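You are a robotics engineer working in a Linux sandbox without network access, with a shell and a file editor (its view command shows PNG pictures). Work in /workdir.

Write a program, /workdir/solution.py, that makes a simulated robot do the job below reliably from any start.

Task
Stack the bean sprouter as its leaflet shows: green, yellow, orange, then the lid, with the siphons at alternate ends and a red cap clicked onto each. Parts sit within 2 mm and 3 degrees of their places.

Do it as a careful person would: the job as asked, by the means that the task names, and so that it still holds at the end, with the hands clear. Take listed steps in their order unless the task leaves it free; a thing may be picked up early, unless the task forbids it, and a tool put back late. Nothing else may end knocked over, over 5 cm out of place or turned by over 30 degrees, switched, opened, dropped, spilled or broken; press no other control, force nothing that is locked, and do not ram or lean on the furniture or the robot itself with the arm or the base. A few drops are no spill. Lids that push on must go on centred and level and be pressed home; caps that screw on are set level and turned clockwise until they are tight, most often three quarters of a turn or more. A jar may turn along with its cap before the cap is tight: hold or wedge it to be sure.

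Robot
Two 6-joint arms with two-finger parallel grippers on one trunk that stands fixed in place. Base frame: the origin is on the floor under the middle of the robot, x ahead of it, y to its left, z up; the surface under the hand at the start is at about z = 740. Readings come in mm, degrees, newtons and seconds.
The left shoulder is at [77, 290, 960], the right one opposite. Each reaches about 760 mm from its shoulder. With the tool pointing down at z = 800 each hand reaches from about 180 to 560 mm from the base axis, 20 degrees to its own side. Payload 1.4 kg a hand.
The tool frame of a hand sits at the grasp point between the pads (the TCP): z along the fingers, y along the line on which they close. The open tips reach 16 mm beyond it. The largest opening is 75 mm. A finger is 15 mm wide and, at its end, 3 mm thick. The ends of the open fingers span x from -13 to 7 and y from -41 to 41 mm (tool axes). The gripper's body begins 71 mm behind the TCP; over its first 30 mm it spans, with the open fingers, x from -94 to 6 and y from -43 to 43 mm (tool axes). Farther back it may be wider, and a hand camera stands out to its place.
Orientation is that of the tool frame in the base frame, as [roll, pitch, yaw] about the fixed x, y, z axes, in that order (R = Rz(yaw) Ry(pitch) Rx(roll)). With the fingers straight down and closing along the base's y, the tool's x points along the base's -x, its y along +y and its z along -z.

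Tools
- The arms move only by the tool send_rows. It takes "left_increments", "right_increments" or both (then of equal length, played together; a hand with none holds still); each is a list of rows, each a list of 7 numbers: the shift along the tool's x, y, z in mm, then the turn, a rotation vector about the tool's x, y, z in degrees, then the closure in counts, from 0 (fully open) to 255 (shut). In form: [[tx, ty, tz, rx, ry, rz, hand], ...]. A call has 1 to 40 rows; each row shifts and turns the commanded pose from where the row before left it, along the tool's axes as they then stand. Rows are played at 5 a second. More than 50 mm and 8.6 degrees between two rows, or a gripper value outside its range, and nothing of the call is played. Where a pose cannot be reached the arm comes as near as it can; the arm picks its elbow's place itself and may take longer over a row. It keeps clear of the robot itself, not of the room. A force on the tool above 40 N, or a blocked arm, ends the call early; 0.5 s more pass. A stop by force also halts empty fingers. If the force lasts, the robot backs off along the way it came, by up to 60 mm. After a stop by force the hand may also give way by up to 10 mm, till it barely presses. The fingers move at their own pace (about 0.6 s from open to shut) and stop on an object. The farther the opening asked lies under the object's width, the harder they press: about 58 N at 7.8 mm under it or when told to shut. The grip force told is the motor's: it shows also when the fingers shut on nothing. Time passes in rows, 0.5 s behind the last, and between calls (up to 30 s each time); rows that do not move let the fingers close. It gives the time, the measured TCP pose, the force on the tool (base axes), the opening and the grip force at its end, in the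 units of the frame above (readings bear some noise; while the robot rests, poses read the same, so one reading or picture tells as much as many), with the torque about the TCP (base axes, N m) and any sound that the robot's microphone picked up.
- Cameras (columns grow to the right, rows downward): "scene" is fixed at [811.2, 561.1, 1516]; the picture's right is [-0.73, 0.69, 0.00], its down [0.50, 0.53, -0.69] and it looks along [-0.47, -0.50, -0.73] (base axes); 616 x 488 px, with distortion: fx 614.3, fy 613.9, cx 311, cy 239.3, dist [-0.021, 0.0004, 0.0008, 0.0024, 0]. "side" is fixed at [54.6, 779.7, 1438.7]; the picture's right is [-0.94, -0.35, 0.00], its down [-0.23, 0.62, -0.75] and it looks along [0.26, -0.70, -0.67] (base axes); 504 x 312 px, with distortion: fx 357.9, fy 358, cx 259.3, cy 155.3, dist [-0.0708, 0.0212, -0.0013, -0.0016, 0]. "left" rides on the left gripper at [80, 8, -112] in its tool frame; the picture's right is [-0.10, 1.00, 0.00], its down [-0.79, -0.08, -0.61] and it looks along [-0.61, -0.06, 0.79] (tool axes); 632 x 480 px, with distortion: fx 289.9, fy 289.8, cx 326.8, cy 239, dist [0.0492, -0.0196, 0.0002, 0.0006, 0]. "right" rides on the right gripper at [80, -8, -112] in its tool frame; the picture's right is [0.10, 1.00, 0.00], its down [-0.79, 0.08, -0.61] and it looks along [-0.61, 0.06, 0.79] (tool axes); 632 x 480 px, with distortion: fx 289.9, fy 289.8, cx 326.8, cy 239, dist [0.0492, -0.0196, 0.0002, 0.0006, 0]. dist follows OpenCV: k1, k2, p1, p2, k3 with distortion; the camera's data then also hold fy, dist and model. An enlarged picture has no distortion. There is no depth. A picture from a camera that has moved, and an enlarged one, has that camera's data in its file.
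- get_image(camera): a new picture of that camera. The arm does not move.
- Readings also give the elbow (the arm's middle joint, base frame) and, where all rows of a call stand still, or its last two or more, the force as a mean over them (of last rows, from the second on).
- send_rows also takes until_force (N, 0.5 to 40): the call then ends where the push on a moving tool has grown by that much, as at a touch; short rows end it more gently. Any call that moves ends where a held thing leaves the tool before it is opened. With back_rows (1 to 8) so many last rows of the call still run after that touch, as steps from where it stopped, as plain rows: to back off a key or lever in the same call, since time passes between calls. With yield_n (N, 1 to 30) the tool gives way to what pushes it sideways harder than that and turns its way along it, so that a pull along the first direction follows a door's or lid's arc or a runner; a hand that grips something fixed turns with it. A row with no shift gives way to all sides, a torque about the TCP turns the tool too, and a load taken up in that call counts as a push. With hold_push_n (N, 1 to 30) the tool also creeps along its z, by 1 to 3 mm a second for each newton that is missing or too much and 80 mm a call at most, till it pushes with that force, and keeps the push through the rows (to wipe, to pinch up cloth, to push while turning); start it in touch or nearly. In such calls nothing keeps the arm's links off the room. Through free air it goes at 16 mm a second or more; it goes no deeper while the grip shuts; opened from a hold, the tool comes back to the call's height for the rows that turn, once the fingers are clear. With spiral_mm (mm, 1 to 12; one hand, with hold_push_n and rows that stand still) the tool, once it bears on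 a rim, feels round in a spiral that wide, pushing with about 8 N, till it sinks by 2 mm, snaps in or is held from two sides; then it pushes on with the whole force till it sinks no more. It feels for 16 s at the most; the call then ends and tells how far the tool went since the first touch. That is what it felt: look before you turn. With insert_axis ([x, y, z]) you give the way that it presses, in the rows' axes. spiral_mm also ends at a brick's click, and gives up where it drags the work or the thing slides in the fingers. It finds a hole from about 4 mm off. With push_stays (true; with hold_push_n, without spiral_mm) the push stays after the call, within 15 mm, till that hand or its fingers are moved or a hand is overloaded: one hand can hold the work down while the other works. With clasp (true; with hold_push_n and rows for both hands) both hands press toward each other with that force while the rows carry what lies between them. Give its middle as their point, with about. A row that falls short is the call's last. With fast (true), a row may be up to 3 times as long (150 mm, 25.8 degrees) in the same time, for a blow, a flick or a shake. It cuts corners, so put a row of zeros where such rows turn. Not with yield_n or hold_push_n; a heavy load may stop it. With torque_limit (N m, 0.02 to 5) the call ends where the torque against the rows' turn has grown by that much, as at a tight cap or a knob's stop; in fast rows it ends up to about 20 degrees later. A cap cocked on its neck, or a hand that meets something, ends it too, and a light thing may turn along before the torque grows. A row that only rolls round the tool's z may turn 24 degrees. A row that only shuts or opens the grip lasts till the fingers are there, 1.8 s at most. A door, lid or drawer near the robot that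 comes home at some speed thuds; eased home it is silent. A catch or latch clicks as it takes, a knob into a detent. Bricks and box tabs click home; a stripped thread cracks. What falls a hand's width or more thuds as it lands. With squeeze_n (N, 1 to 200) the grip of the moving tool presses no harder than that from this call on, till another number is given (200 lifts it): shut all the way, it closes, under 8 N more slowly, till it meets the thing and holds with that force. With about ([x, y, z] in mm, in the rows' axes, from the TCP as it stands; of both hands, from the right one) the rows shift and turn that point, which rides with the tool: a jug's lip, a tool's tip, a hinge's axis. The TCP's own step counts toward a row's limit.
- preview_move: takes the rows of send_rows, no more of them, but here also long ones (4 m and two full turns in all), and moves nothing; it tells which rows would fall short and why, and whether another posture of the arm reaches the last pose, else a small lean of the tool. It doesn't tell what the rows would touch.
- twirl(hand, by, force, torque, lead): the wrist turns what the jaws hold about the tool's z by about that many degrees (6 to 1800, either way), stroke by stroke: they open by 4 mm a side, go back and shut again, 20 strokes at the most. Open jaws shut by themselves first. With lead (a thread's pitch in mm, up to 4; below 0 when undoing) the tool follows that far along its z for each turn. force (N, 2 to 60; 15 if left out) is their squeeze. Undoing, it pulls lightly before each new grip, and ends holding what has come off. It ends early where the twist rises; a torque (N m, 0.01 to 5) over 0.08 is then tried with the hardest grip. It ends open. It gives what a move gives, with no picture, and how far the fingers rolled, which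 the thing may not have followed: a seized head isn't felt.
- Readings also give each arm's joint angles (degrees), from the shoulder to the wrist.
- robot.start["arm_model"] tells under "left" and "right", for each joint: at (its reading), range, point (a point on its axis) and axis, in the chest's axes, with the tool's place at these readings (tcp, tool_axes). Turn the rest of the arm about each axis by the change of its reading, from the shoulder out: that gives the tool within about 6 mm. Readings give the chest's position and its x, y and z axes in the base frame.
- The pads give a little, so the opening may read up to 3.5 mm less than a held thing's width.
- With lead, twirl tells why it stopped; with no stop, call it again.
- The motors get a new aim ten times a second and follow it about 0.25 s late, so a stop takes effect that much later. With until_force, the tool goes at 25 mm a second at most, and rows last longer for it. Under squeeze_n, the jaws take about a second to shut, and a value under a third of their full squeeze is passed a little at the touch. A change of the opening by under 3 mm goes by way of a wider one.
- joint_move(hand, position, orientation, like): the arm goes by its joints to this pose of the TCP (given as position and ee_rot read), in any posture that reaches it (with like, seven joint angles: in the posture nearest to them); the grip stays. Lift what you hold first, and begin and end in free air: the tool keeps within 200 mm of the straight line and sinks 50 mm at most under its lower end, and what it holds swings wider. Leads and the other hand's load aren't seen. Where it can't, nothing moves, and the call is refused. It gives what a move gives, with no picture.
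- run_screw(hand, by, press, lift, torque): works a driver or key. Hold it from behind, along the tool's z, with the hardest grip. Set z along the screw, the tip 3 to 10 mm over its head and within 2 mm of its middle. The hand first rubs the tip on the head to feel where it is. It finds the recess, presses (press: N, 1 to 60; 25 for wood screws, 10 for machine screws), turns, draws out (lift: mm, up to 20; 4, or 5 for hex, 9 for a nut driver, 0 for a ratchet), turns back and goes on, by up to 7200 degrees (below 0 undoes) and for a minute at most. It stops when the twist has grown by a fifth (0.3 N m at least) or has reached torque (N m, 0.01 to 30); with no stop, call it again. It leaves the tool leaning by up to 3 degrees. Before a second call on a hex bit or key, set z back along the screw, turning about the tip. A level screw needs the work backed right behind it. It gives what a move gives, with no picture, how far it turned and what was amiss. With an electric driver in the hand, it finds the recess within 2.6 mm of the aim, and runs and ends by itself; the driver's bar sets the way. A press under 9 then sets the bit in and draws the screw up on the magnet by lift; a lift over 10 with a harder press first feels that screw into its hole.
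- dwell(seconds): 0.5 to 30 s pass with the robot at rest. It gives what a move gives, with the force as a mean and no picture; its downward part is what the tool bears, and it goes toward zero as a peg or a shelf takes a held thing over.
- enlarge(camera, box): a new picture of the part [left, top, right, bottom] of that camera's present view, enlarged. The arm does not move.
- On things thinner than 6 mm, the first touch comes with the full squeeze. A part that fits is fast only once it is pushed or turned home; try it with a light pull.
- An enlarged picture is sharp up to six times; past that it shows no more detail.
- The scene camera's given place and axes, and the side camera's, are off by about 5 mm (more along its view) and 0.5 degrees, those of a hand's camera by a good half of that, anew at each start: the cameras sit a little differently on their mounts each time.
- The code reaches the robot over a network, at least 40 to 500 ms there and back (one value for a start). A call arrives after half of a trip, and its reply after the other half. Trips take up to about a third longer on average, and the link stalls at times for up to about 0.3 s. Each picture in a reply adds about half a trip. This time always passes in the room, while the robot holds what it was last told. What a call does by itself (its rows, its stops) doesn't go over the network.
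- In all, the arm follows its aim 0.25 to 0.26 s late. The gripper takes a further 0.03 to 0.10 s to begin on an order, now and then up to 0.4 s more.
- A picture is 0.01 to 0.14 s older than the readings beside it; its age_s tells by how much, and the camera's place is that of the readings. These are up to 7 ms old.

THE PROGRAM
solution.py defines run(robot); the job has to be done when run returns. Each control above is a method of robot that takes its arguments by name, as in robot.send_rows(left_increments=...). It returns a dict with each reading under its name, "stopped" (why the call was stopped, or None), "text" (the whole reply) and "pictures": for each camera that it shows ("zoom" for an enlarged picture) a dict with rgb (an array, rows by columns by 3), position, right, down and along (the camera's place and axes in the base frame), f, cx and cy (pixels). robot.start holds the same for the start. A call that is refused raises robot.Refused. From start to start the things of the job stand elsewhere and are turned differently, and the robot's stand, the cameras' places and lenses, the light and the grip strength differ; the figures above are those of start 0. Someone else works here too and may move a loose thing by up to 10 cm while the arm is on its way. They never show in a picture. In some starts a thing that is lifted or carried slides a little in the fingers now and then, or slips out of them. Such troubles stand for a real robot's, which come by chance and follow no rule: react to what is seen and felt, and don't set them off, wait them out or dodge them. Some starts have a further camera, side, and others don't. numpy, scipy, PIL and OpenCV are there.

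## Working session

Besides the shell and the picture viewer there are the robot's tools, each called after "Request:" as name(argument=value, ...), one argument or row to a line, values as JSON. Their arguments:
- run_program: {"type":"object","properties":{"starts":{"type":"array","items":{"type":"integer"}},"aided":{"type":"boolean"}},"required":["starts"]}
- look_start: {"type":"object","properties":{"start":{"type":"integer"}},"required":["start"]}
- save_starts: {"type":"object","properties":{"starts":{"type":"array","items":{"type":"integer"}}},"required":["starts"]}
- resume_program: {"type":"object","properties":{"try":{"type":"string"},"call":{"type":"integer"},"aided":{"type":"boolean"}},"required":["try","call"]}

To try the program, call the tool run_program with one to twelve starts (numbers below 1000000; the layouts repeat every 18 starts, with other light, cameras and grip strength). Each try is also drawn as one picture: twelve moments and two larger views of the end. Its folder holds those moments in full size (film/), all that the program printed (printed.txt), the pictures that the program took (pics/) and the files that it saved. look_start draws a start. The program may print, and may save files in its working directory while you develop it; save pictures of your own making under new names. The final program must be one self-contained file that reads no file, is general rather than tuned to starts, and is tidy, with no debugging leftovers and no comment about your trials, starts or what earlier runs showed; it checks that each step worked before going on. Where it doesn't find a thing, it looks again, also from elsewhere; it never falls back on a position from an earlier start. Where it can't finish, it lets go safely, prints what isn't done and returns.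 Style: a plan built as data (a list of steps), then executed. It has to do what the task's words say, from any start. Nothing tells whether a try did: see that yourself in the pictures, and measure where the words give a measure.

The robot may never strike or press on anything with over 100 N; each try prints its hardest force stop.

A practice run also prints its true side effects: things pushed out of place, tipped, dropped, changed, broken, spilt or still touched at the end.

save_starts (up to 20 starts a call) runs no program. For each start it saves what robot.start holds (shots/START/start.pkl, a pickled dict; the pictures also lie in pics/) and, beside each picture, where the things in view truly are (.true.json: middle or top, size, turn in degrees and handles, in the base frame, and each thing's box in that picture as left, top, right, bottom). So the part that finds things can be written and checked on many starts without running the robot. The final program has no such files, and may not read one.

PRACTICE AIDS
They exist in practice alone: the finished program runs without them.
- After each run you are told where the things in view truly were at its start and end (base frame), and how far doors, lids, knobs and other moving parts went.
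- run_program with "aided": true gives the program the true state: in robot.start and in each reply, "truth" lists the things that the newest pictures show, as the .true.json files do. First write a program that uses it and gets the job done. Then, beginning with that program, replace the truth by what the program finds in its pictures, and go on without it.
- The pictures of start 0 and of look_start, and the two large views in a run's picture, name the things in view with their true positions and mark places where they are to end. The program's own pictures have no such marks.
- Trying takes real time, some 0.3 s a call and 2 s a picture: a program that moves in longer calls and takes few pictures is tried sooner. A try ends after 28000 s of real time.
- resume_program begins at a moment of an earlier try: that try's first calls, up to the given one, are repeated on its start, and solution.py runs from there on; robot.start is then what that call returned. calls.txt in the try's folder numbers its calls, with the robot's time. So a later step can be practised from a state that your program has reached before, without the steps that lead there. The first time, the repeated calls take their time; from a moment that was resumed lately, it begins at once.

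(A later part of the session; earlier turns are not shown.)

View /workdir/pics/m0.png

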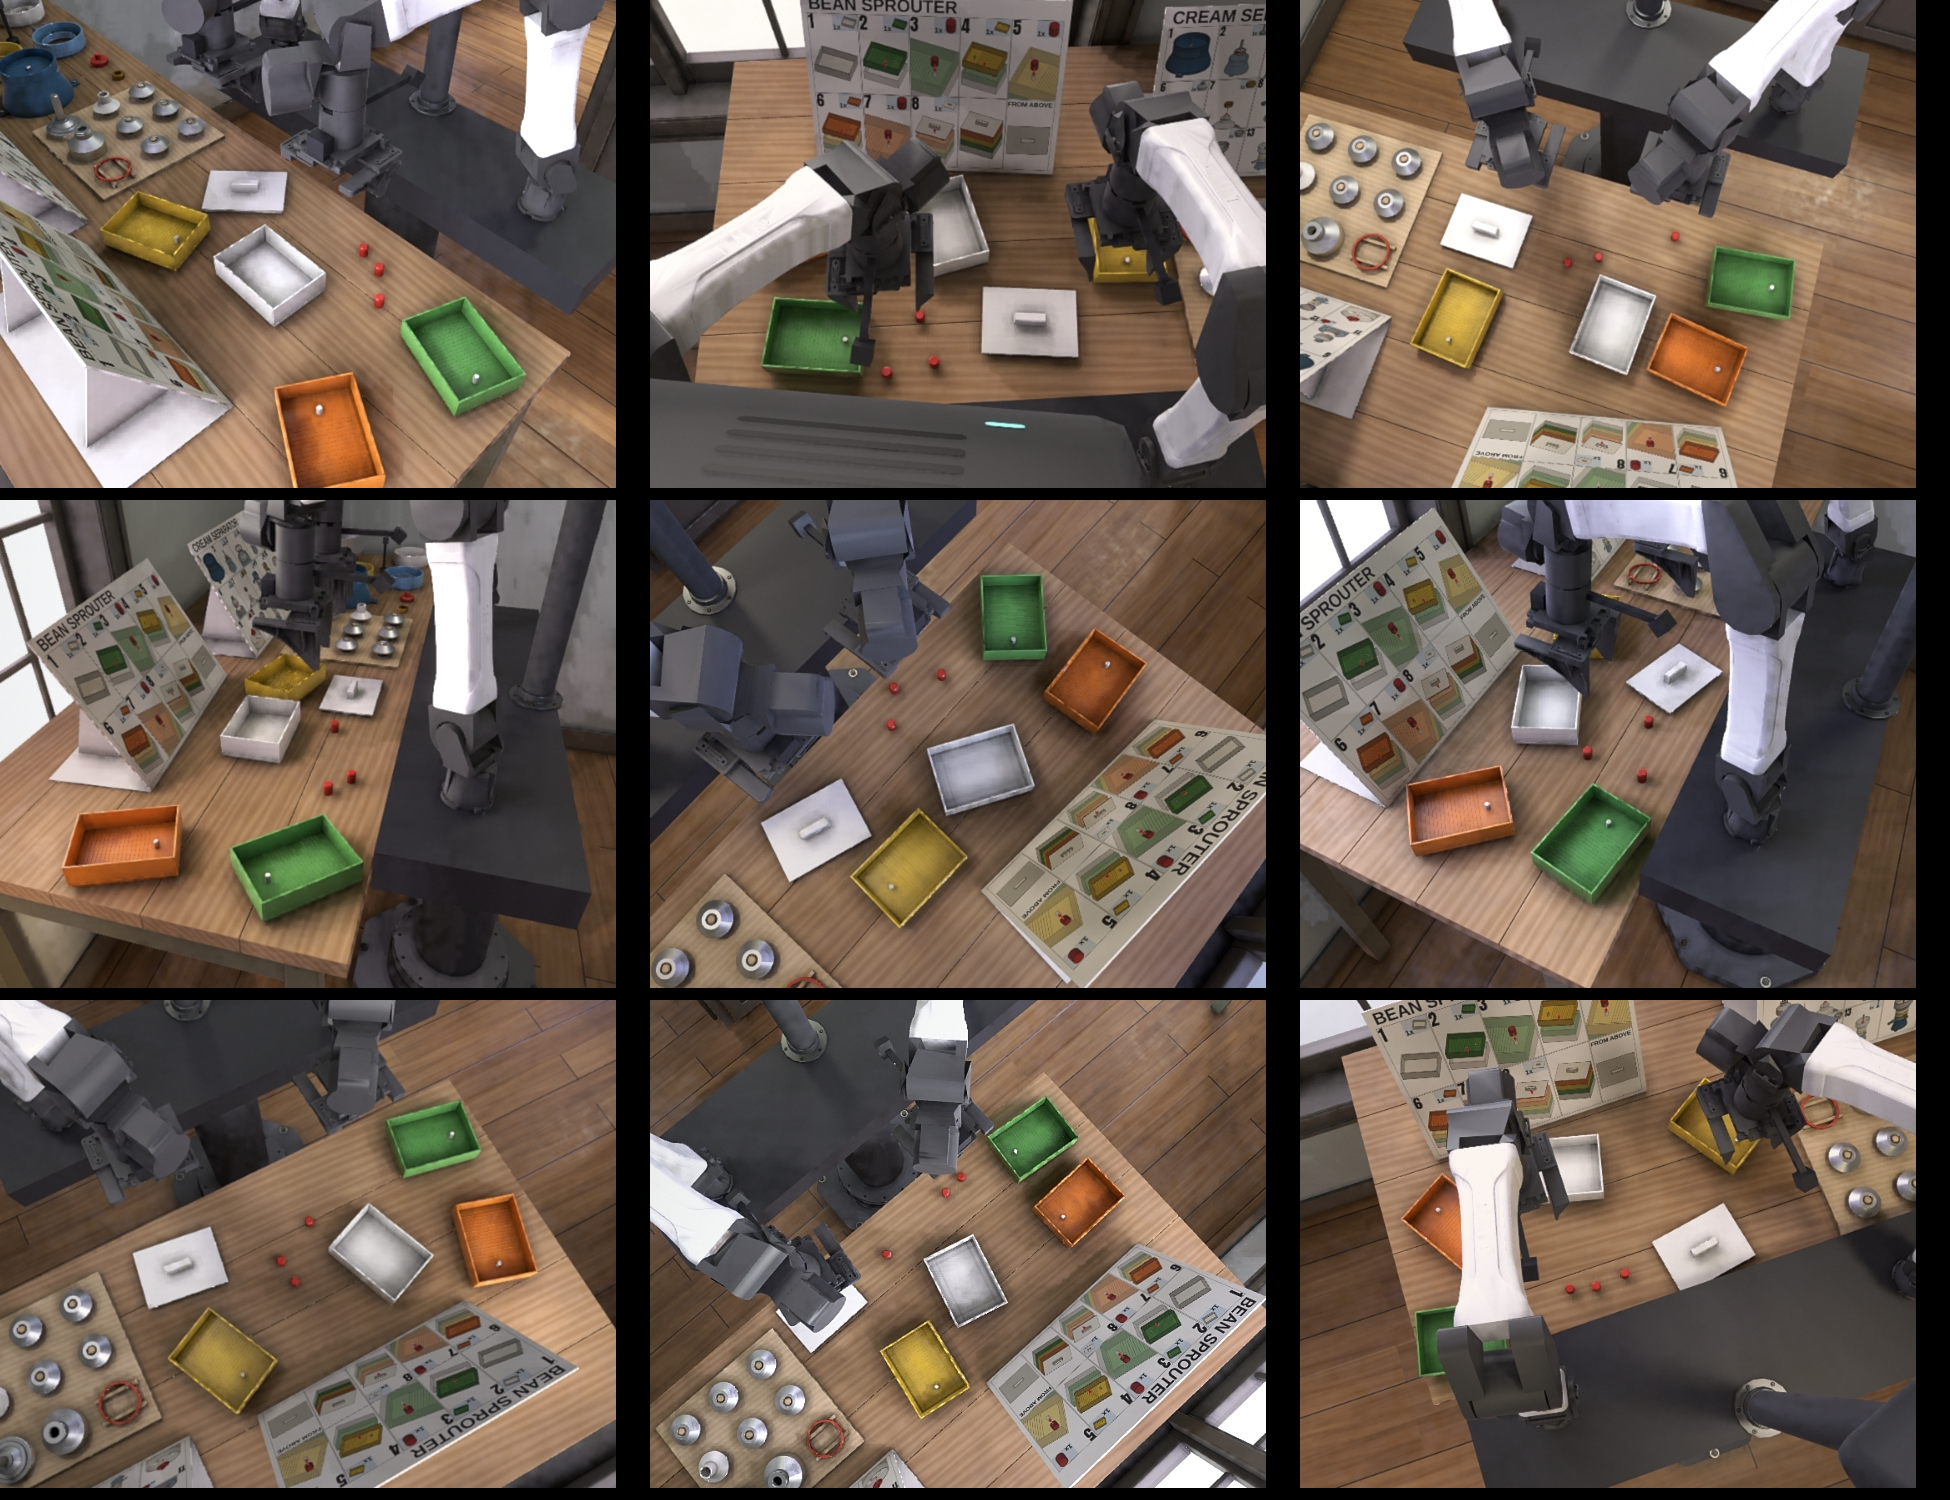

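View /workdir/pics/m1.png

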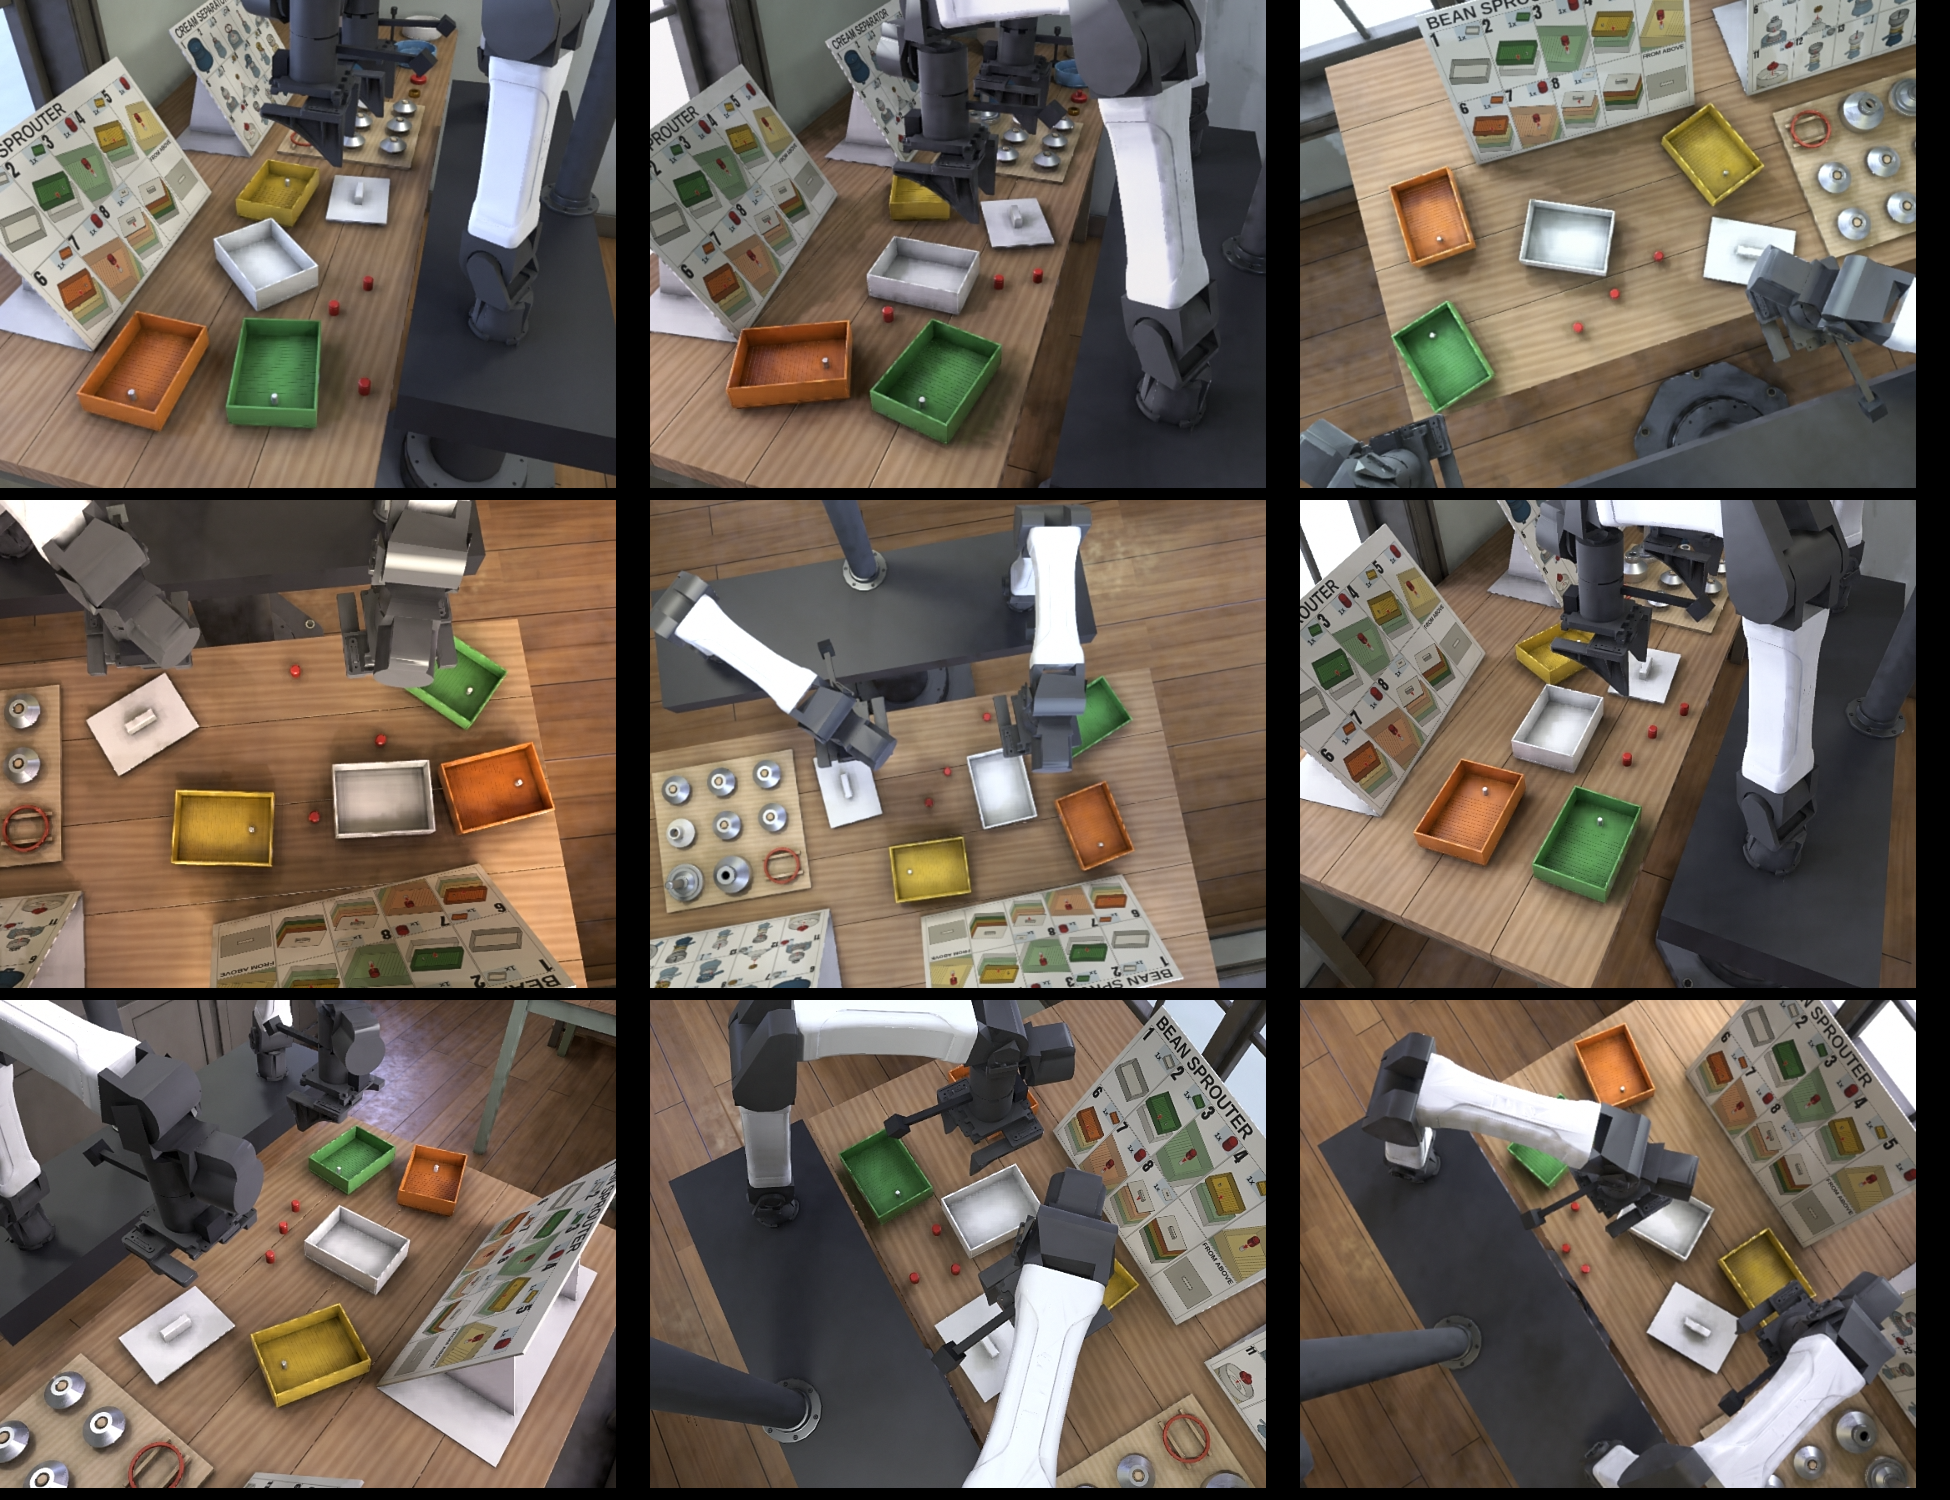

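```bash
cd /workdir; cat > solution.py <<'E'
import os, time, numpy as np
def run(robot):
    print(os.getcwd(), os.listdir('.'), [a for a in dir(robot) if not a.startswith('_')])
    for box in ([150,0,290,100],[270,0,420,100],[150,80,290,180],[270,80,420,180],[320,280,440,370],[100,285,230,385],[220,300,300,385]):
        t=time.time()
        r=robot.enlarge(camera='scene',box=box)
        print(time.time()-t, r['text'], {k:(v if k!='rgb' else v.shape) for k,v in r['pictures']['zoom'].items()})
    print(r.keys())
    print(r.get('truth'))
    r=robot.send_rows(left_increments=[[0,0,0,0,0,0,0]])
    print(r.keys(), r['text'], r['pictures'].keys())
    print(r.get('truth'))
    r=robot.get_image(camera='left')
    print(r.keys(), r['text'], r['pictures'].keys())
    r=robot.preview_move(left_increments=[[500,0,0,0,0,0,0]])
    print(r)
    r=robot.dwell(seconds=0.5)
    print(r)
E
```

```text
(no output)
```

Request:
run_program(
  starts=[1],
  aided=true,
)

```text
start 1: the program ran to its end; ended at 7 s after 11 calls; force stops 0; side effects: none; picture: runs/002_start1/film.png
truly, at the start (base frame, mm): sprouter drip dish middle [476.0, -39.0, 763.0], turned -167.0 degrees; green seed tray middle [293.0, 165.0, 762.0], turned -97.0 degrees; yellow seed tray middle [440.0, -337.0, 762.0], turned 178.0 degrees; orange seed tray middle [485.0, 204.0, 762.0], turned 108.0 degrees; sprouter lid middle [307.0, -167.0, 756.0], turned -95.0 degrees; siphon cap middle [235.0, 60.0, 750.0], turned -2.0 degrees; siphon cap middle [248.0, -13.0, 750.0], turned 37.0 degrees; siphon cap middle [323.0, 7.0, 750.0], turned -93.0 degrees; cone disc middle [264.0, -475.0, 771.0], turned -90.0 degrees; cone disc middle [354.0, -475.0, 771.0], turned -90.0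 degrees; red sealing ring middle [454.0, -470.0, 761.0], turned -90.0 degrees; cone disc middle [264.0, -570.0, 771.0], turned -90.0 degrees; cone disc middle [354.0, -570.0, 771.0], turned -90.0 degrees; drying board middle [364.0, -570.0, 760.0], turned -90.0 degrees; drum hood middle [454.0, -570.0, 777.0], turned -90.0 degrees; white parting disc middle [354.0, -665.0, 781.0], turned -90.0 degrees
truly, at the end (base frame, mm): sprouter drip dish middle [476.0, -39.0, 763.0], turned -167.0 degrees; green seed tray middle [293.0, 165.0, 762.0], turned -97.0 degrees; yellow seed tray middle [440.0, -337.0, 762.0], turned 178.0 degrees; orange seed tray middle [485.0, 204.0, 762.0], turned 108.0 degrees; sprouter lid middle [307.0, -167.0, 756.0], turned -95.0 degrees; siphon cap middle [235.0, 60.0, 750.0], turned -2.0 degrees; siphon cap middle [248.0, -13.0, 750.0], turned 37.0 degrees; siphon cap middle [323.0, 7.0, 750.0], turned -93.0 degrees; cone disc middle [264.0, -475.0, 771.0], turned -90.0 degrees; cone disc middle [354.0, -475.0, 771.0], turned -90.0 degrees; red sealing ring middle [454.0, -470.0, 761.0], turned -90.0 degrees; cone disc middle [264.0, -570.0, 771.0], turned -90.0 degrees; cone disc middle [354.0, -570.0, 771.0], turned -90.0 degrees; drying board middle [364.0, -570.0, 760.0], turned -90.0 degrees; drum hood middle [454.0, -570.0, 777.0], turned -90.0 degrees; white parting disc middle [354.0, -665.0, 781.0], turned -90.0 degrees
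.8, 0.0, 105.0, 71.8, 89.7, 8.1], 'right_elbow': [94.0, -295.1, 1222.2], 'chest position': [-0.1, 0.0, 960.0], 'chest axes': [[1.0, 0.0, 0.0], [0.0, 1.0, 0.0], [0.0, 0.0, 1.0]], 'truth': [{'name': 'sprouter drip dish', 'centre': [476.0, -39.0, 763.0], 'size': [150.0, 110.0, 46.0], 'yaw': -167.0, 'tilt': 0, 'foot_top_z': [740.0, 786.0]}, {'name': 'green seed tray', 'centre': [293.0, 165.0, 762.0], 'size': [150.0, 110.0, 44.0], 'yaw': -97.0, 'tilt': 0, 'foot_top_z': [740.0, 784.0]}, {'name': 'yellow seed tray', 'centre': [440.0, -337.0, 762.0], 'size': [150.0, 110.0, 44.0], 'yaw': 178.0, 'tilt': 0, 'foot_top_z': [740.0, 784.0]}, {'name': 'orange seed tray', 'centre': [485.0, 204.0, 762.0], 'size': [150.0, 110.0, 44.0], 'yaw': 108.0, 'tilt': 0, 'foot_top_z': [740.0, 784.0]}, {'name': 'sprouter lid', 'centre': [307.0, -167.0, 756.0], 'size': [150.0, 110.0, 32.0], 'yaw': -95.0, 'tilt': 0, 'foot_top_z': [740.0, 772.0]}, {'name': 'siphon cap', 'centre': [235.0, 60.0, 750.0], 'size': [16.0, 16.0, 21.0], 'yaw': -2.0, 'tilt': 0, 'foot_top_z': [740.0, 761.0]}, {'name': 'siphon cap', 'centre': [248.0, -13.0, 750.0], 'size': [16.0, 16.0, 21.0], 'yaw': 37.0, 'tilt': 0, 'foot_top_z': [740.0, 761.0]}, {'name': 'siphon cap', 'centre': [323.0, 7.0, 750.0], 'size': [16.0, 16.0, 21.0], 'yaw': -93.0, 'tilt': 0, 'foot_top_z': [740.0, 761.0]}, {'name': 'cone disc', 'centre': [264.0, -475.0, 771.0], 'size': [58.0, 57.0, 14.0], 'yaw': -90.0, 'tilt': 0, 'foot_top_z': [764.0, 778.0]}, {'name': 'cone disc', 'centre': [354.0, -475.0, 771.0], 'size': [58.0, 57.0, 14.0], 'yaw': -90.0, 'tilt': 0, 'foot_top_z': [764.0, 778.0]}, {'name': 'red sealing ring', 'centre': [454.0, -470.0, 761.0], 'size': [72.0, 72.0, 5.0], 'yaw': -90.0, 'tilt': 0, 'foot_top_z': [759.0, 764.0]}, {'name': 'cone disc', 'centre':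 [264.0, -570.0, 771.0], 'size': [58.0, 57.0, 14.0], 'yaw': -90.0, 'tilt': 0, 'foot_top_z': [764.0, 778.0]}, {'name': 'cone disc', 'centre': [354.0, -570.0, 771.0], 'size': [58.0, 57.0, 14.0], 'yaw': -90.0, 'tilt': 0, 'foot_top_z': [764.0, 778.0]}, {'name': 'drying board', 'centre': [364.0, -570.0, 760.0], 'size': [300.0, 290.0, 40.0], 'yaw': -90.0, 'tilt': 0, 'foot_top_z': [740.0, 780.0]}, {'name': 'drum hood', 'centre': [454.0, -570.0, 777.0], 'size': [73.0, 73.0, 57.0], 'yaw': -90.0, 'tilt': 0, 'foot_top_z': [749.0, 806.0]}, {'name': 'white parting disc', 'centre': [354.0, -665.0, 781.0], 'size': [58.0, 57.0, 32.0], 'yaw': -90.0, 'tilt': 0, 'foot_top_z': [764.0, 797.0]}], 'pictures': {}}
```

```bash
cd /workdir; ls -R runs/002_start1 | head -60; cut -c1-900 runs/002_start1/printed.txt | head -120; cat runs/002_start1/calls.txt
```

```text
runs/002_start1:
calls.txt
film
film.png
pics
printed.txt
solution.py

runs/002_start1/film:
00_0s.png
01_0s.png
02_0s.png
03_5s.png
04_5s.png
05_5s.png
06_5s.png
07_5s.png
08_5s.png
09_7s.png
10_7s.png
11_7s.png

runs/002_start1/pics:
000_left.json
000_left.png
000_right.json
000_right.png
000_scene.json
000_scene.png
000_side.json
000_side.png
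001_zoom.json
001_zoom.png
002_zoom.json
002_zoom.png
003_zoom.json
003_zoom.png
004_zoom.json
004_zoom.png
005_zoom.json
005_zoom.png
006_zoom.json
006_zoom.png
007_zoom.json
007_zoom.png
009_left.json
009_left.png
/workdir/runs/002_start1 ['.link', 'solution.py', 'printed.txt', 'pics'] ['Refused', 'start']
0.7545070648193359 4.36 times; it has an f, cx and cy of its own {'position': array([ -13.8,  -38.1, 1743.2]), 'right': array([-0.0527, -0.9986,  0.    ]), 'down': array([-0.9001,  0.0475, -0.433 ]), 'along': array([ 0.4324, -0.0228, -0.9014]), 'f': 2818.5, 'cx': 708.0, 'cy': 1074.1, 'age_s': 0.098, 'rgb': (488, 616, 3)}
0.6704213619232178 4.09 times; it has an f, cx and cy of its own {'position': array([ -13.8,  -38.1, 1743.2]), 'right': array([-0.0527, -0.9986,  0.    ]), 'down': array([-0.9001,  0.0475, -0.433 ]), 'along': array([ 0.4324, -0.0228, -0.9014]), 'f': 2644.9, 'cx': 169.3, 'cy': 1021.8, 'age_s': 0.106, 'rgb': (488, 616, 3)}
0.6630046367645264 4.37 times; it has an f, cx and cy of its own {'position': array([ -13.8,  -38.1, 1743.2]), 'right': array([-0.0527, -0.9986,  0.    ]), 'down': array([-0.9001,  0.0475, -0.433 ]), 'along': array([ 0.4324, -0.0228, -0.9014]), 'f': 2825.2, 'cx': 707.8, 'cy': 723.6, 'age_s': 0.104, 'rgb': (488, 616, 3)}
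0.6393766403198242 4.10 times; it has an f, cx and cy of its own {'position': array([ -13.8,  -38.1, 1743.2]), 'right': array([-0.0527, -0.9986,  0.    ]), 'down': array([-0.9001,  0.0475, -0.433 ]), 'along': array([ 0.4324, -0.0228, -0.9014]), 'f': 2649.3, 'cx': 168.9, 'cy': 693.1, 'age_s': 0.092, 'rgb': (488, 616, 3)}
0.7609567642211914 5.13 times; it has an f, cx and cy of its own {'position': array([ -13.8,  -38.1, 1743.2]), 'right': array([-0.0527, -0.9986,  0.    ]), 'down': array([-0.9001,  0.0475, -0.433 ]), 'along': array([ 0.4324, -0.0228, -0.9014]), 'f': 3316.1, 'cx': -46.0, 'cy': -196.6, 'age_s': 0.074, 'rgb': (488, 616, 3)}
0.7562470436096191 4.70 times; it has an f, cx and cy of its own {'position': array([ -13.8,  -38.1, 1743.2]), 'right': array([-0.0527, -0.9986,  0.    ]), 'down': array([-0.9001,  0.0475, -0.433 ]), 'along': array([ 0.4324, -0.0228, -0.9014]), 'f': 3035.6, 'cx': 997.1, 'cy': -207.8, 'age_s': 0.062, 'rgb': (488, 616, 3)}
0.7160098552703857 5.72 times; it has an f, cx and cy of its own {'position': array([ -13.8,  -38.1, 1743.2]), 'right': array([-0.0527, -0.9986,  0.    ]), 'down': array([-0.9001,  0.0475, -0.433 ]), 'along': array([ 0.4324, -0.0228, -0.9014]), 'f': 3695.8, 'cx': 600.5, 'cy': -347.6, 'age_s': 0.07, 'rgb': (488, 616, 3)}
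dict_keys(['stopped', 'text', '5.72 times; it has an f, cx and cy of its own', 'truth', 'pictures'])
[{'name': 'sprouter drip dish', 'centre': [476.0, -39.0, 763.0], 'size': [150.0, 110.0, 46.0], 'yaw': -167.0, 'tilt': 0, 'foot_top_z': [740.0, 786.0]}, {'name': 'green seed tray', 'centre': [293.0, 165.0, 762.0], 'size': [150.0, 110.0, 44.0], 'yaw': -97.0, 'tilt': 0, 'foot_top_z': [740.0, 784.0]}, {'name': 'yellow seed tray', 'centre': [440.0, -337.0, 762.0], 'size': [150.0, 110.0, 44.0], 'yaw': 178.0, 'tilt': 0, 'foot_top_z': [740.0, 784.0]}, {'name': 'orange seed tray', 'centre': [485.0, 204.0, 762.0], 'size': [150.0, 110.0, 44.0], 'yaw': 108.0, 'tilt': 0, 'foot_top_z': [740.0, 784.0]}, {'name': 'sprouter lid', 'centre': [307.0, -167.0, 756.0], 'size': [150.0, 110.0, 32.0], 'yaw': -95.0, 'tilt': 0, 'foot_top_z': [740.0, 772.0]}, {'name': 'siphon cap', 'centre': [235.0, 60.0, 750.0], 'size': [16.0, 16.0, 21.0], 'yaw': -2.0, 'tilt': 0, 'foot_top_z': [740.0, 761.0]}, {'name': 'siphon cap'
dict_keys(['stopped', 'text', 'time_s', 'left_position', 'left_ee_rot', 'left_ft_force', 'left_mean force', 'left_wrist_torque', 'left_finger_gap', 'left_gripper_force', 'left_joint angles', 'left_elbow', 'right_position', 'right_ee_rot', 'right_ft_force', 'right_mean force', 'right_wrist_torque', 'right_finger_gap', 'right_gripper_force', 'right_joint angles', 'right_elbow', "left joints allow a turn about the tool's z of", 'chest position', 'chest axes', 'truth', 'pictures']) time_s: 4.7
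left_position: [270.6, 45.1, 965.4]
left_ee_rot: [179.9, 0.4, 179.7]
left_ft_force: [-1.2, 0.9, 0.0]
left_mean force: [-0.09, 0.08, -0.1]
left_wrist_torque: [0.0, -0.01, -0.01]
left_finger_gap: 74.9
left_gripper_force: 0.0
left_joint angles: [45.2, 19.3, 0.0, 85.2, 75.3, 90.3, 44.9]
left_elbow: [134.7, 222.9, 1207.2]
right_position: [299.4, -258.4, 965.1]
right_ee_rot: [179.6, 0.3, -179.9]
right_ft_force: [0.8, -1.6, 0.3]
right_mean force: [0.05, -0.06, 0.13]
right_wrist_torque: [-0.03, 0.01, 0.04]
right_finger_gap: 75.1
right_gripper_force: 0.0
right_joint angles: [8.2, 2.8, 0.0, 105.0, 71.8, 89.7, 8.1]
right_elbow: [94.0, -295.1, 1222.2]
left joints allow a turn about the tool's z of: [170.0, -70.0]
chest position: [-0.1, 0.0, 960.0]
chest axes: [[1.0, 0.0, 0.0], [0.0, 1.0, 0.0], [0.0, 0.0, 1.0]] dict_keys([])
[{'name': 'sprouter drip dish', 'centre': [476.0, -39.0, 763.0], 'size': [150.0, 110.0, 46.0], 'yaw': -167.0, 'tilt': 0, 'foot_top_z': [740.0, 786.0]}, {'name': 'green seed tray', 'centre': [293.0, 165.0, 762.0], 'size': [150.0, 110.0, 44.0], 'yaw': -97.0, 'tilt': 0, 'foot_top_z': [740.0, 784.0]}, {'name': 'yellow seed tray', 'centre': [440.0, -337.0, 762.0], 'size': [150.0, 110.0, 44.0], 'yaw': 178.0, 'tilt': 0, 'foot_top_z': [740.0, 784.0]}, {'name': 'orange seed tray', 'centre': [485.0, 204.0, 762.0], 'size': [150.0, 110.0, 44.0], 'yaw': 108.0, 'tilt': 0, 'foot_top_z': [740.0, 784.0]}, {'name': 'sprouter lid', 'centre': [307.0, -167.0, 756.0], 'size': [150.0, 110.0, 32.0], 'yaw': -95.0, 'tilt': 0, 'foot_top_z': [740.0, 772.0]}, {'name': 'siphon cap', 'centre': [235.0, 60.0, 750.0], 'size': [16.0, 16.0, 21.0], 'yaw': -2.0, 'tilt': 0, 'foot_top_z': [740.0, 761.0]}, {'name': 'siphon cap'
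dict_keys(['stopped', 'text', 'taken', 'truth', 'pictures']) taken dict_keys(['left'])
{'stopped': None, 'text': "left hand would fall short: row 1 (row 1: the arm would meet the robot's body; short by 221.0 mm and 0.0 degrees; no clear posture reaches the last pose from here)", 'left hand would fall short': "row 1 (row 1: the arm would meet the robot's body; short by 221.0 mm and 0.0 degrees; no clear posture reaches the last pose from here)", 'truth': [{'name': 'sprouter drip dish', 'centre': [476.0, -39.0, 763.0], 'size': [150.0, 110.0, 46.0], 'yaw': -167.0, 'tilt': 0, 'foot_top_z': [740.0, 786.0]}, {'name': 'green seed tray', 'centre': [293.0, 165.0, 762.0], 'size': [150.0, 110.0, 44.0], 'yaw': -97.0, 'tilt': 0, 'foot_top_z': [740.0, 784.0]}, {'name': 'yellow seed tray', 'centre': [440.0, -337.0, 762.0], 'size': [150.0, 110.0, 44.0], 'yaw': 178.0, 'tilt': 0, 'foot_top_z': [740.0, 784.0]}, {'name': 'orange seed tray', 'centre': [485.0, 204.0, 762.0], 'size': [150.0, 110
{'stopped': None, 'text': 'time_s: 7.0\nleft_position: [270.6, 45.1, 965.4]\nleft_ee_rot: [179.9, 0.4, 179.7]\nleft_ft_force: [0.3, 0.0, -1.9]\nleft_mean force: [-0.02, 0.11, -0.22]\nleft_wrist_torque: [-0.02, 0.0, -0.03]\nleft_finger_gap: 74.9\nleft_gripper_force: 0.1\nleft_joint angles: [45.2, 19.3, 0.0, 85.2, 75.3, 90.3, 44.9]\nleft_elbow: [134.7, 222.9, 1207.2]\nright_position: [299.4, -258.4, 965.1]\nright_ee_rot: [179.6, 0.3, -179.9]\nright_ft_force: [-0.5, 0.9, -0.2]\nright_mean force: [0.28, -0.1, 0.0]\nright_wrist_torque: [0.0, 0.02, -0.01]\nright_finger_gap: 75.1\nright_gripper_force: 0.1\nright_joint angles: [8.2, 2.8, 0.0, 105.0, 71.8, 89.7, 8.1]\nright_elbow: [94.0, -295.1, 1222.2]\nchest position: [-0.1, 0.0, 960.0]\nchest axes: [[1.0, 0.0, 0.0], [0.0, 1.0, 0.0], [0.0, 0.0, 1.0]]', 'time_s':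 7.0, 'left_position': [270.6, 45.1, 965.4], 'left_ee_rot': [179.9, 0.4, 179.7], 'le
1 0.2 s enlarge
2 0.8 s enlarge
3 1.3 s enlarge
4 1.8 s enlarge
5 2.4 s enlarge
6 2.9 s enlarge
7 3.5 s enlarge
8 4.7 s send_rows
9 5.1 s get_image
10 5.7 s preview_move
11 7.0 s dwell
```

```bash
cd /workdir; cat > mont.py <<'E'
import sys
from PIL import Image, ImageDraw
out=sys.argv[1]; n=int(sys.argv[2]); sc=float(sys.argv[3]); fs=sys.argv[4:]
ims=[Image.open(f).convert('RGB') for f in fs]
ims=[i.resize((int(i.width*sc),int(i.height*sc)),Image.LANCZOS) for i in ims]
w=max(i.width for i in ims);h=max(i.height for i in ims)
W=Image.new('RGB',(w*n,h*((len(ims)+n-1)//n)))
for k,i in enumerate(ims):
    ImageDraw.Draw(i).text((3,3),fs[k].split('/')[-1],fill=(0,255,255))
    W.paste(i,((k%n)*w,(k//n)*h))
W.save(out)
E
python3 mont.py pics/a.png 2 1 runs/002_start1/pics/00[1-6]_zoom.png
```

```text
(no output)
```

View /workdir/pics/a.png

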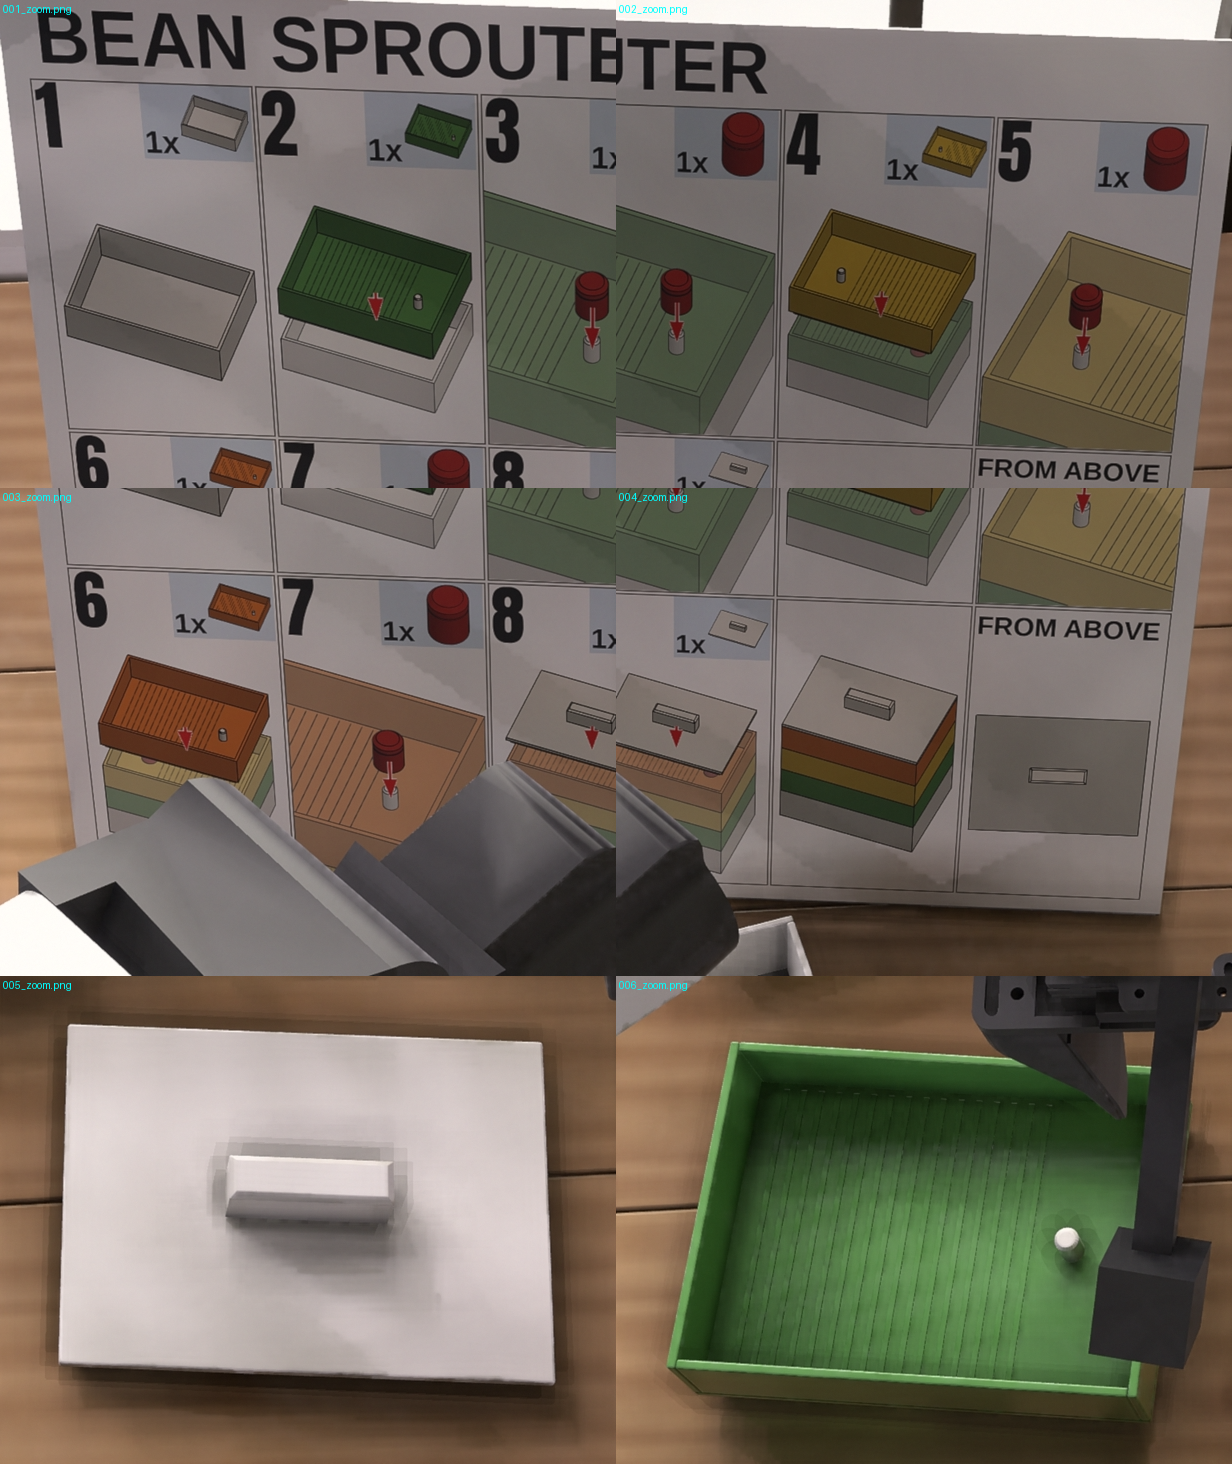

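Request:
look_start(
  start=9,
)

```text
time_s: 0.0
left_position: [284.3, 173.6, 1009.7]
left_ee_rot: [-179.6, -0.1, 179.8]
left_ft_force: [-1.1, 0.4, -0.4]
left_wrist_torque: [0.0, 0.02, -0.02]
left_finger_gap: 75.0
left_gripper_force: 0.0
left_joint angles: [25.1, 5.7, 0.0, 91.9, 82.4, 89.6, 24.8]
left_elbow: [102.9, 283.4, 1221.4]
right_position: [265.2, -64.0, 965.7]
right_ee_rot: [179.6, -0.1, -179.7]
right_ft_force: [0.3, 0.7, 0.6]
right_wrist_torque: [0.02, 0.02, 0.01]
right_finger_gap: 74.8
right_gripper_force: 0.1
right_joint angles: [43.3, 15.5, 0.0, 90.2, 74.1, 89.6, 43.0]
right_elbow: [123.4, -238.1, 1215.5]
chest position: [0.1, -0.2, 960.0]
chest axes: [[1.0, 0.0004, 0.0], [-0.0004, 1.0, 0.0], [0.0, 0.0, 1.0]]
pictures: runs/003_start9/pics/000_scene.png, runs/003_start9/pics/000_right.png, runs/003_start9/pics/000_left.png, runs/003_start9/pics/000_side.png
```

View /workdir/runs/003_start9/pics/000_scene.png

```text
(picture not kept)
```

```bash
cd /workdir; python3 mont.py pics/a.png 4 0.75 shots/{0,2,4,7,11,13}/pics/000_{left,right}.png; python3 -c "
import pickle
for s in range(18):
    st=pickle.load(open(f'shots/{s}/start.pkl','rb'))
    p=st['pictures']
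    print(s,[ (c,p[c]['f'],p[c]['cx'],p[c]['cy'],list(map(float,p[c]['dist'][:2]))) for c in ('left','right','side')], p['side']['position'])
"
```

```text
0 [('left', 289.9, 326.8, 239.0, [0.0492, -0.0196]), ('right', 289.9, 326.8, 239.0, [0.0492, -0.0196]), ('side', 357.9, 259.3, 155.3, [-0.0708, 0.0212])] [  54.6  779.7 1438.7]
1 [('left', 289.9, 326.8, 239.0, [0.0492, -0.0196]), ('right', 289.9, 326.8, 239.0, [0.0492, -0.0196]), ('side', 342.7, 259.3, 155.3, [-0.0708, 0.0212])] [ 587.2  623.2 1409. ]
2 [('left', 289.9, 326.8, 239.0, [0.0492, -0.0196]), ('right', 289.9, 326.8, 239.0, [0.0492, -0.0196]), ('side', 397.0, 259.3, 155.3, [-0.0708, 0.0212])] [-209.8  934.4 1557.1]
3 [('left', 289.9, 326.8, 239.0, [0.0492, -0.0196]), ('right', 289.9, 326.8, 239.0, [0.0492, -0.0196]), ('side', 397.0, 259.3, 155.3, [-0.0708, 0.0212])] [ 190.1 -624.6 1344.8]
4 [('left', 289.9, 326.8, 239.0, [0.0492, -0.0196]), ('right', 289.9, 326.8, 239.0, [0.0492, -0.0196]), ('side', 302.4, 259.3, 155.3, [-0.0708, 0.0212])] [ 228.2  669.8 1500.9]
5 [('left', 289.9, 326.8, 239.0, [0.0492, -0.0196]), ('right', 289.9, 326.8, 239.0, [0.0492, -0.0196]), ('side', 315.5, 259.3, 155.3, [-0.0708, 0.0212])] [ 871.8  415.9 1563.9]
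6 [('left', 289.9, 326.8, 239.0, [0.0492, -0.0196]), ('right', 289.9, 326.8, 239.0, [0.0492, -0.0196]), ('side', 369.0, 259.3, 155.3, [-0.0708, 0.0212])] [ 147.5 -628.5 1472. ]
7 [('left', 289.9, 326.8, 239.0, [0.0492, -0.0196]), ('right', 289.9, 326.8, 239.0, [0.0492, -0.0196]), ('side', 353.7, 259.3, 155.3, [-0.0708, 0.0212])] [ 188.4 -681.2 1459.7]
8 [('left', 289.9, 326.8, 239.0, [0.0492, -0.0196]), ('right', 289.9, 326.8, 239.0, [0.0492, -0.0196]), ('side', 355.3, 259.3, 155.3, [-0.0708, 0.0212])] [  49.9  793.8 1538.3]
9 [('left', 289.9, 326.8, 239.0, [0.0492, -0.0196]), ('right', 289.9, 326.8, 239.0, [0.0492, -0.0196]), ('side', 350.0, 259.3, 155.3, [-0.0708, 0.0212])] [ 772.9  495.8 1516.6]
10 [('left', 289.9, 326.8, 239.0, [0.0492, -0.0196]), ('right', 289.9, 326.8, 239.0, [0.0492, -0.0196]), ('side', 378.6, 259.3, 155.3, [-0.0708, 0.0212])] [ 877.3  489.2 1483.1]
11 [('left', 289.9, 326.8, 239.0, [0.0492, -0.0196]), ('right', 289.9, 326.8, 239.0, [0.0492, -0.0196]), ('side', 378.1, 259.3, 155.3, [-0.0708, 0.0212])] [ 288.1 -392.4 1587.2]
12 [('left', 289.9, 326.8, 239.0, [0.0492, -0.0196]), ('right', 289.9, 326.8, 239.0, [0.0492, -0.0196]), ('side', 354.6, 259.3, 155.3, [-0.0708, 0.0212])] [  78.9  788.8 1407.4]
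13 [('left', 289.9, 326.8, 239.0, [0.0492, -0.0196]), ('right', 289.9, 326.8, 239.0, [0.0492, -0.0196]), ('side', 325.5, 259.3, 155.3, [-0.0708, 0.0212])] [ 182.   875.2 1320.8]
14 [('left', 289.9, 326.8, 239.0, [0.0492, -0.0196]), ('right', 289.9, 326.8, 239.0, [0.0492, -0.0196]), ('side', 351.9, 259.3, 155.3, [-0.0708, 0.0212])] [ 603.7 -520.8 1443. ]
15 [('left', 289.9, 326.8, 239.0, [0.0492, -0.0196]), ('right', 289.9, 326.8, 239.0, [0.0492, -0.0196]), ('side', 369.1, 259.3, 155.3, [-0.0708, 0.0212])] [ 128.4  633.3 1506.3]
16 [('left', 289.9, 326.8, 239.0, [0.0492, -0.0196]), ('right', 289.9, 326.8, 239.0, [0.0492, -0.0196]), ('side', 397.0, 259.3, 155.3, [-0.0708, 0.0212])] [ 134.6  890.1 1386.1]
17 [('left', 289.9, 326.8, 239.0, [0.0492, -0.0196]), ('right', 289.9, 326.8, 239.0, [0.0492, -0.0196]), ('side', 397.0, 259.3, 155.3, [-0.0708, 0.0212])] [ -13.6 -772.6 1161.5]
```

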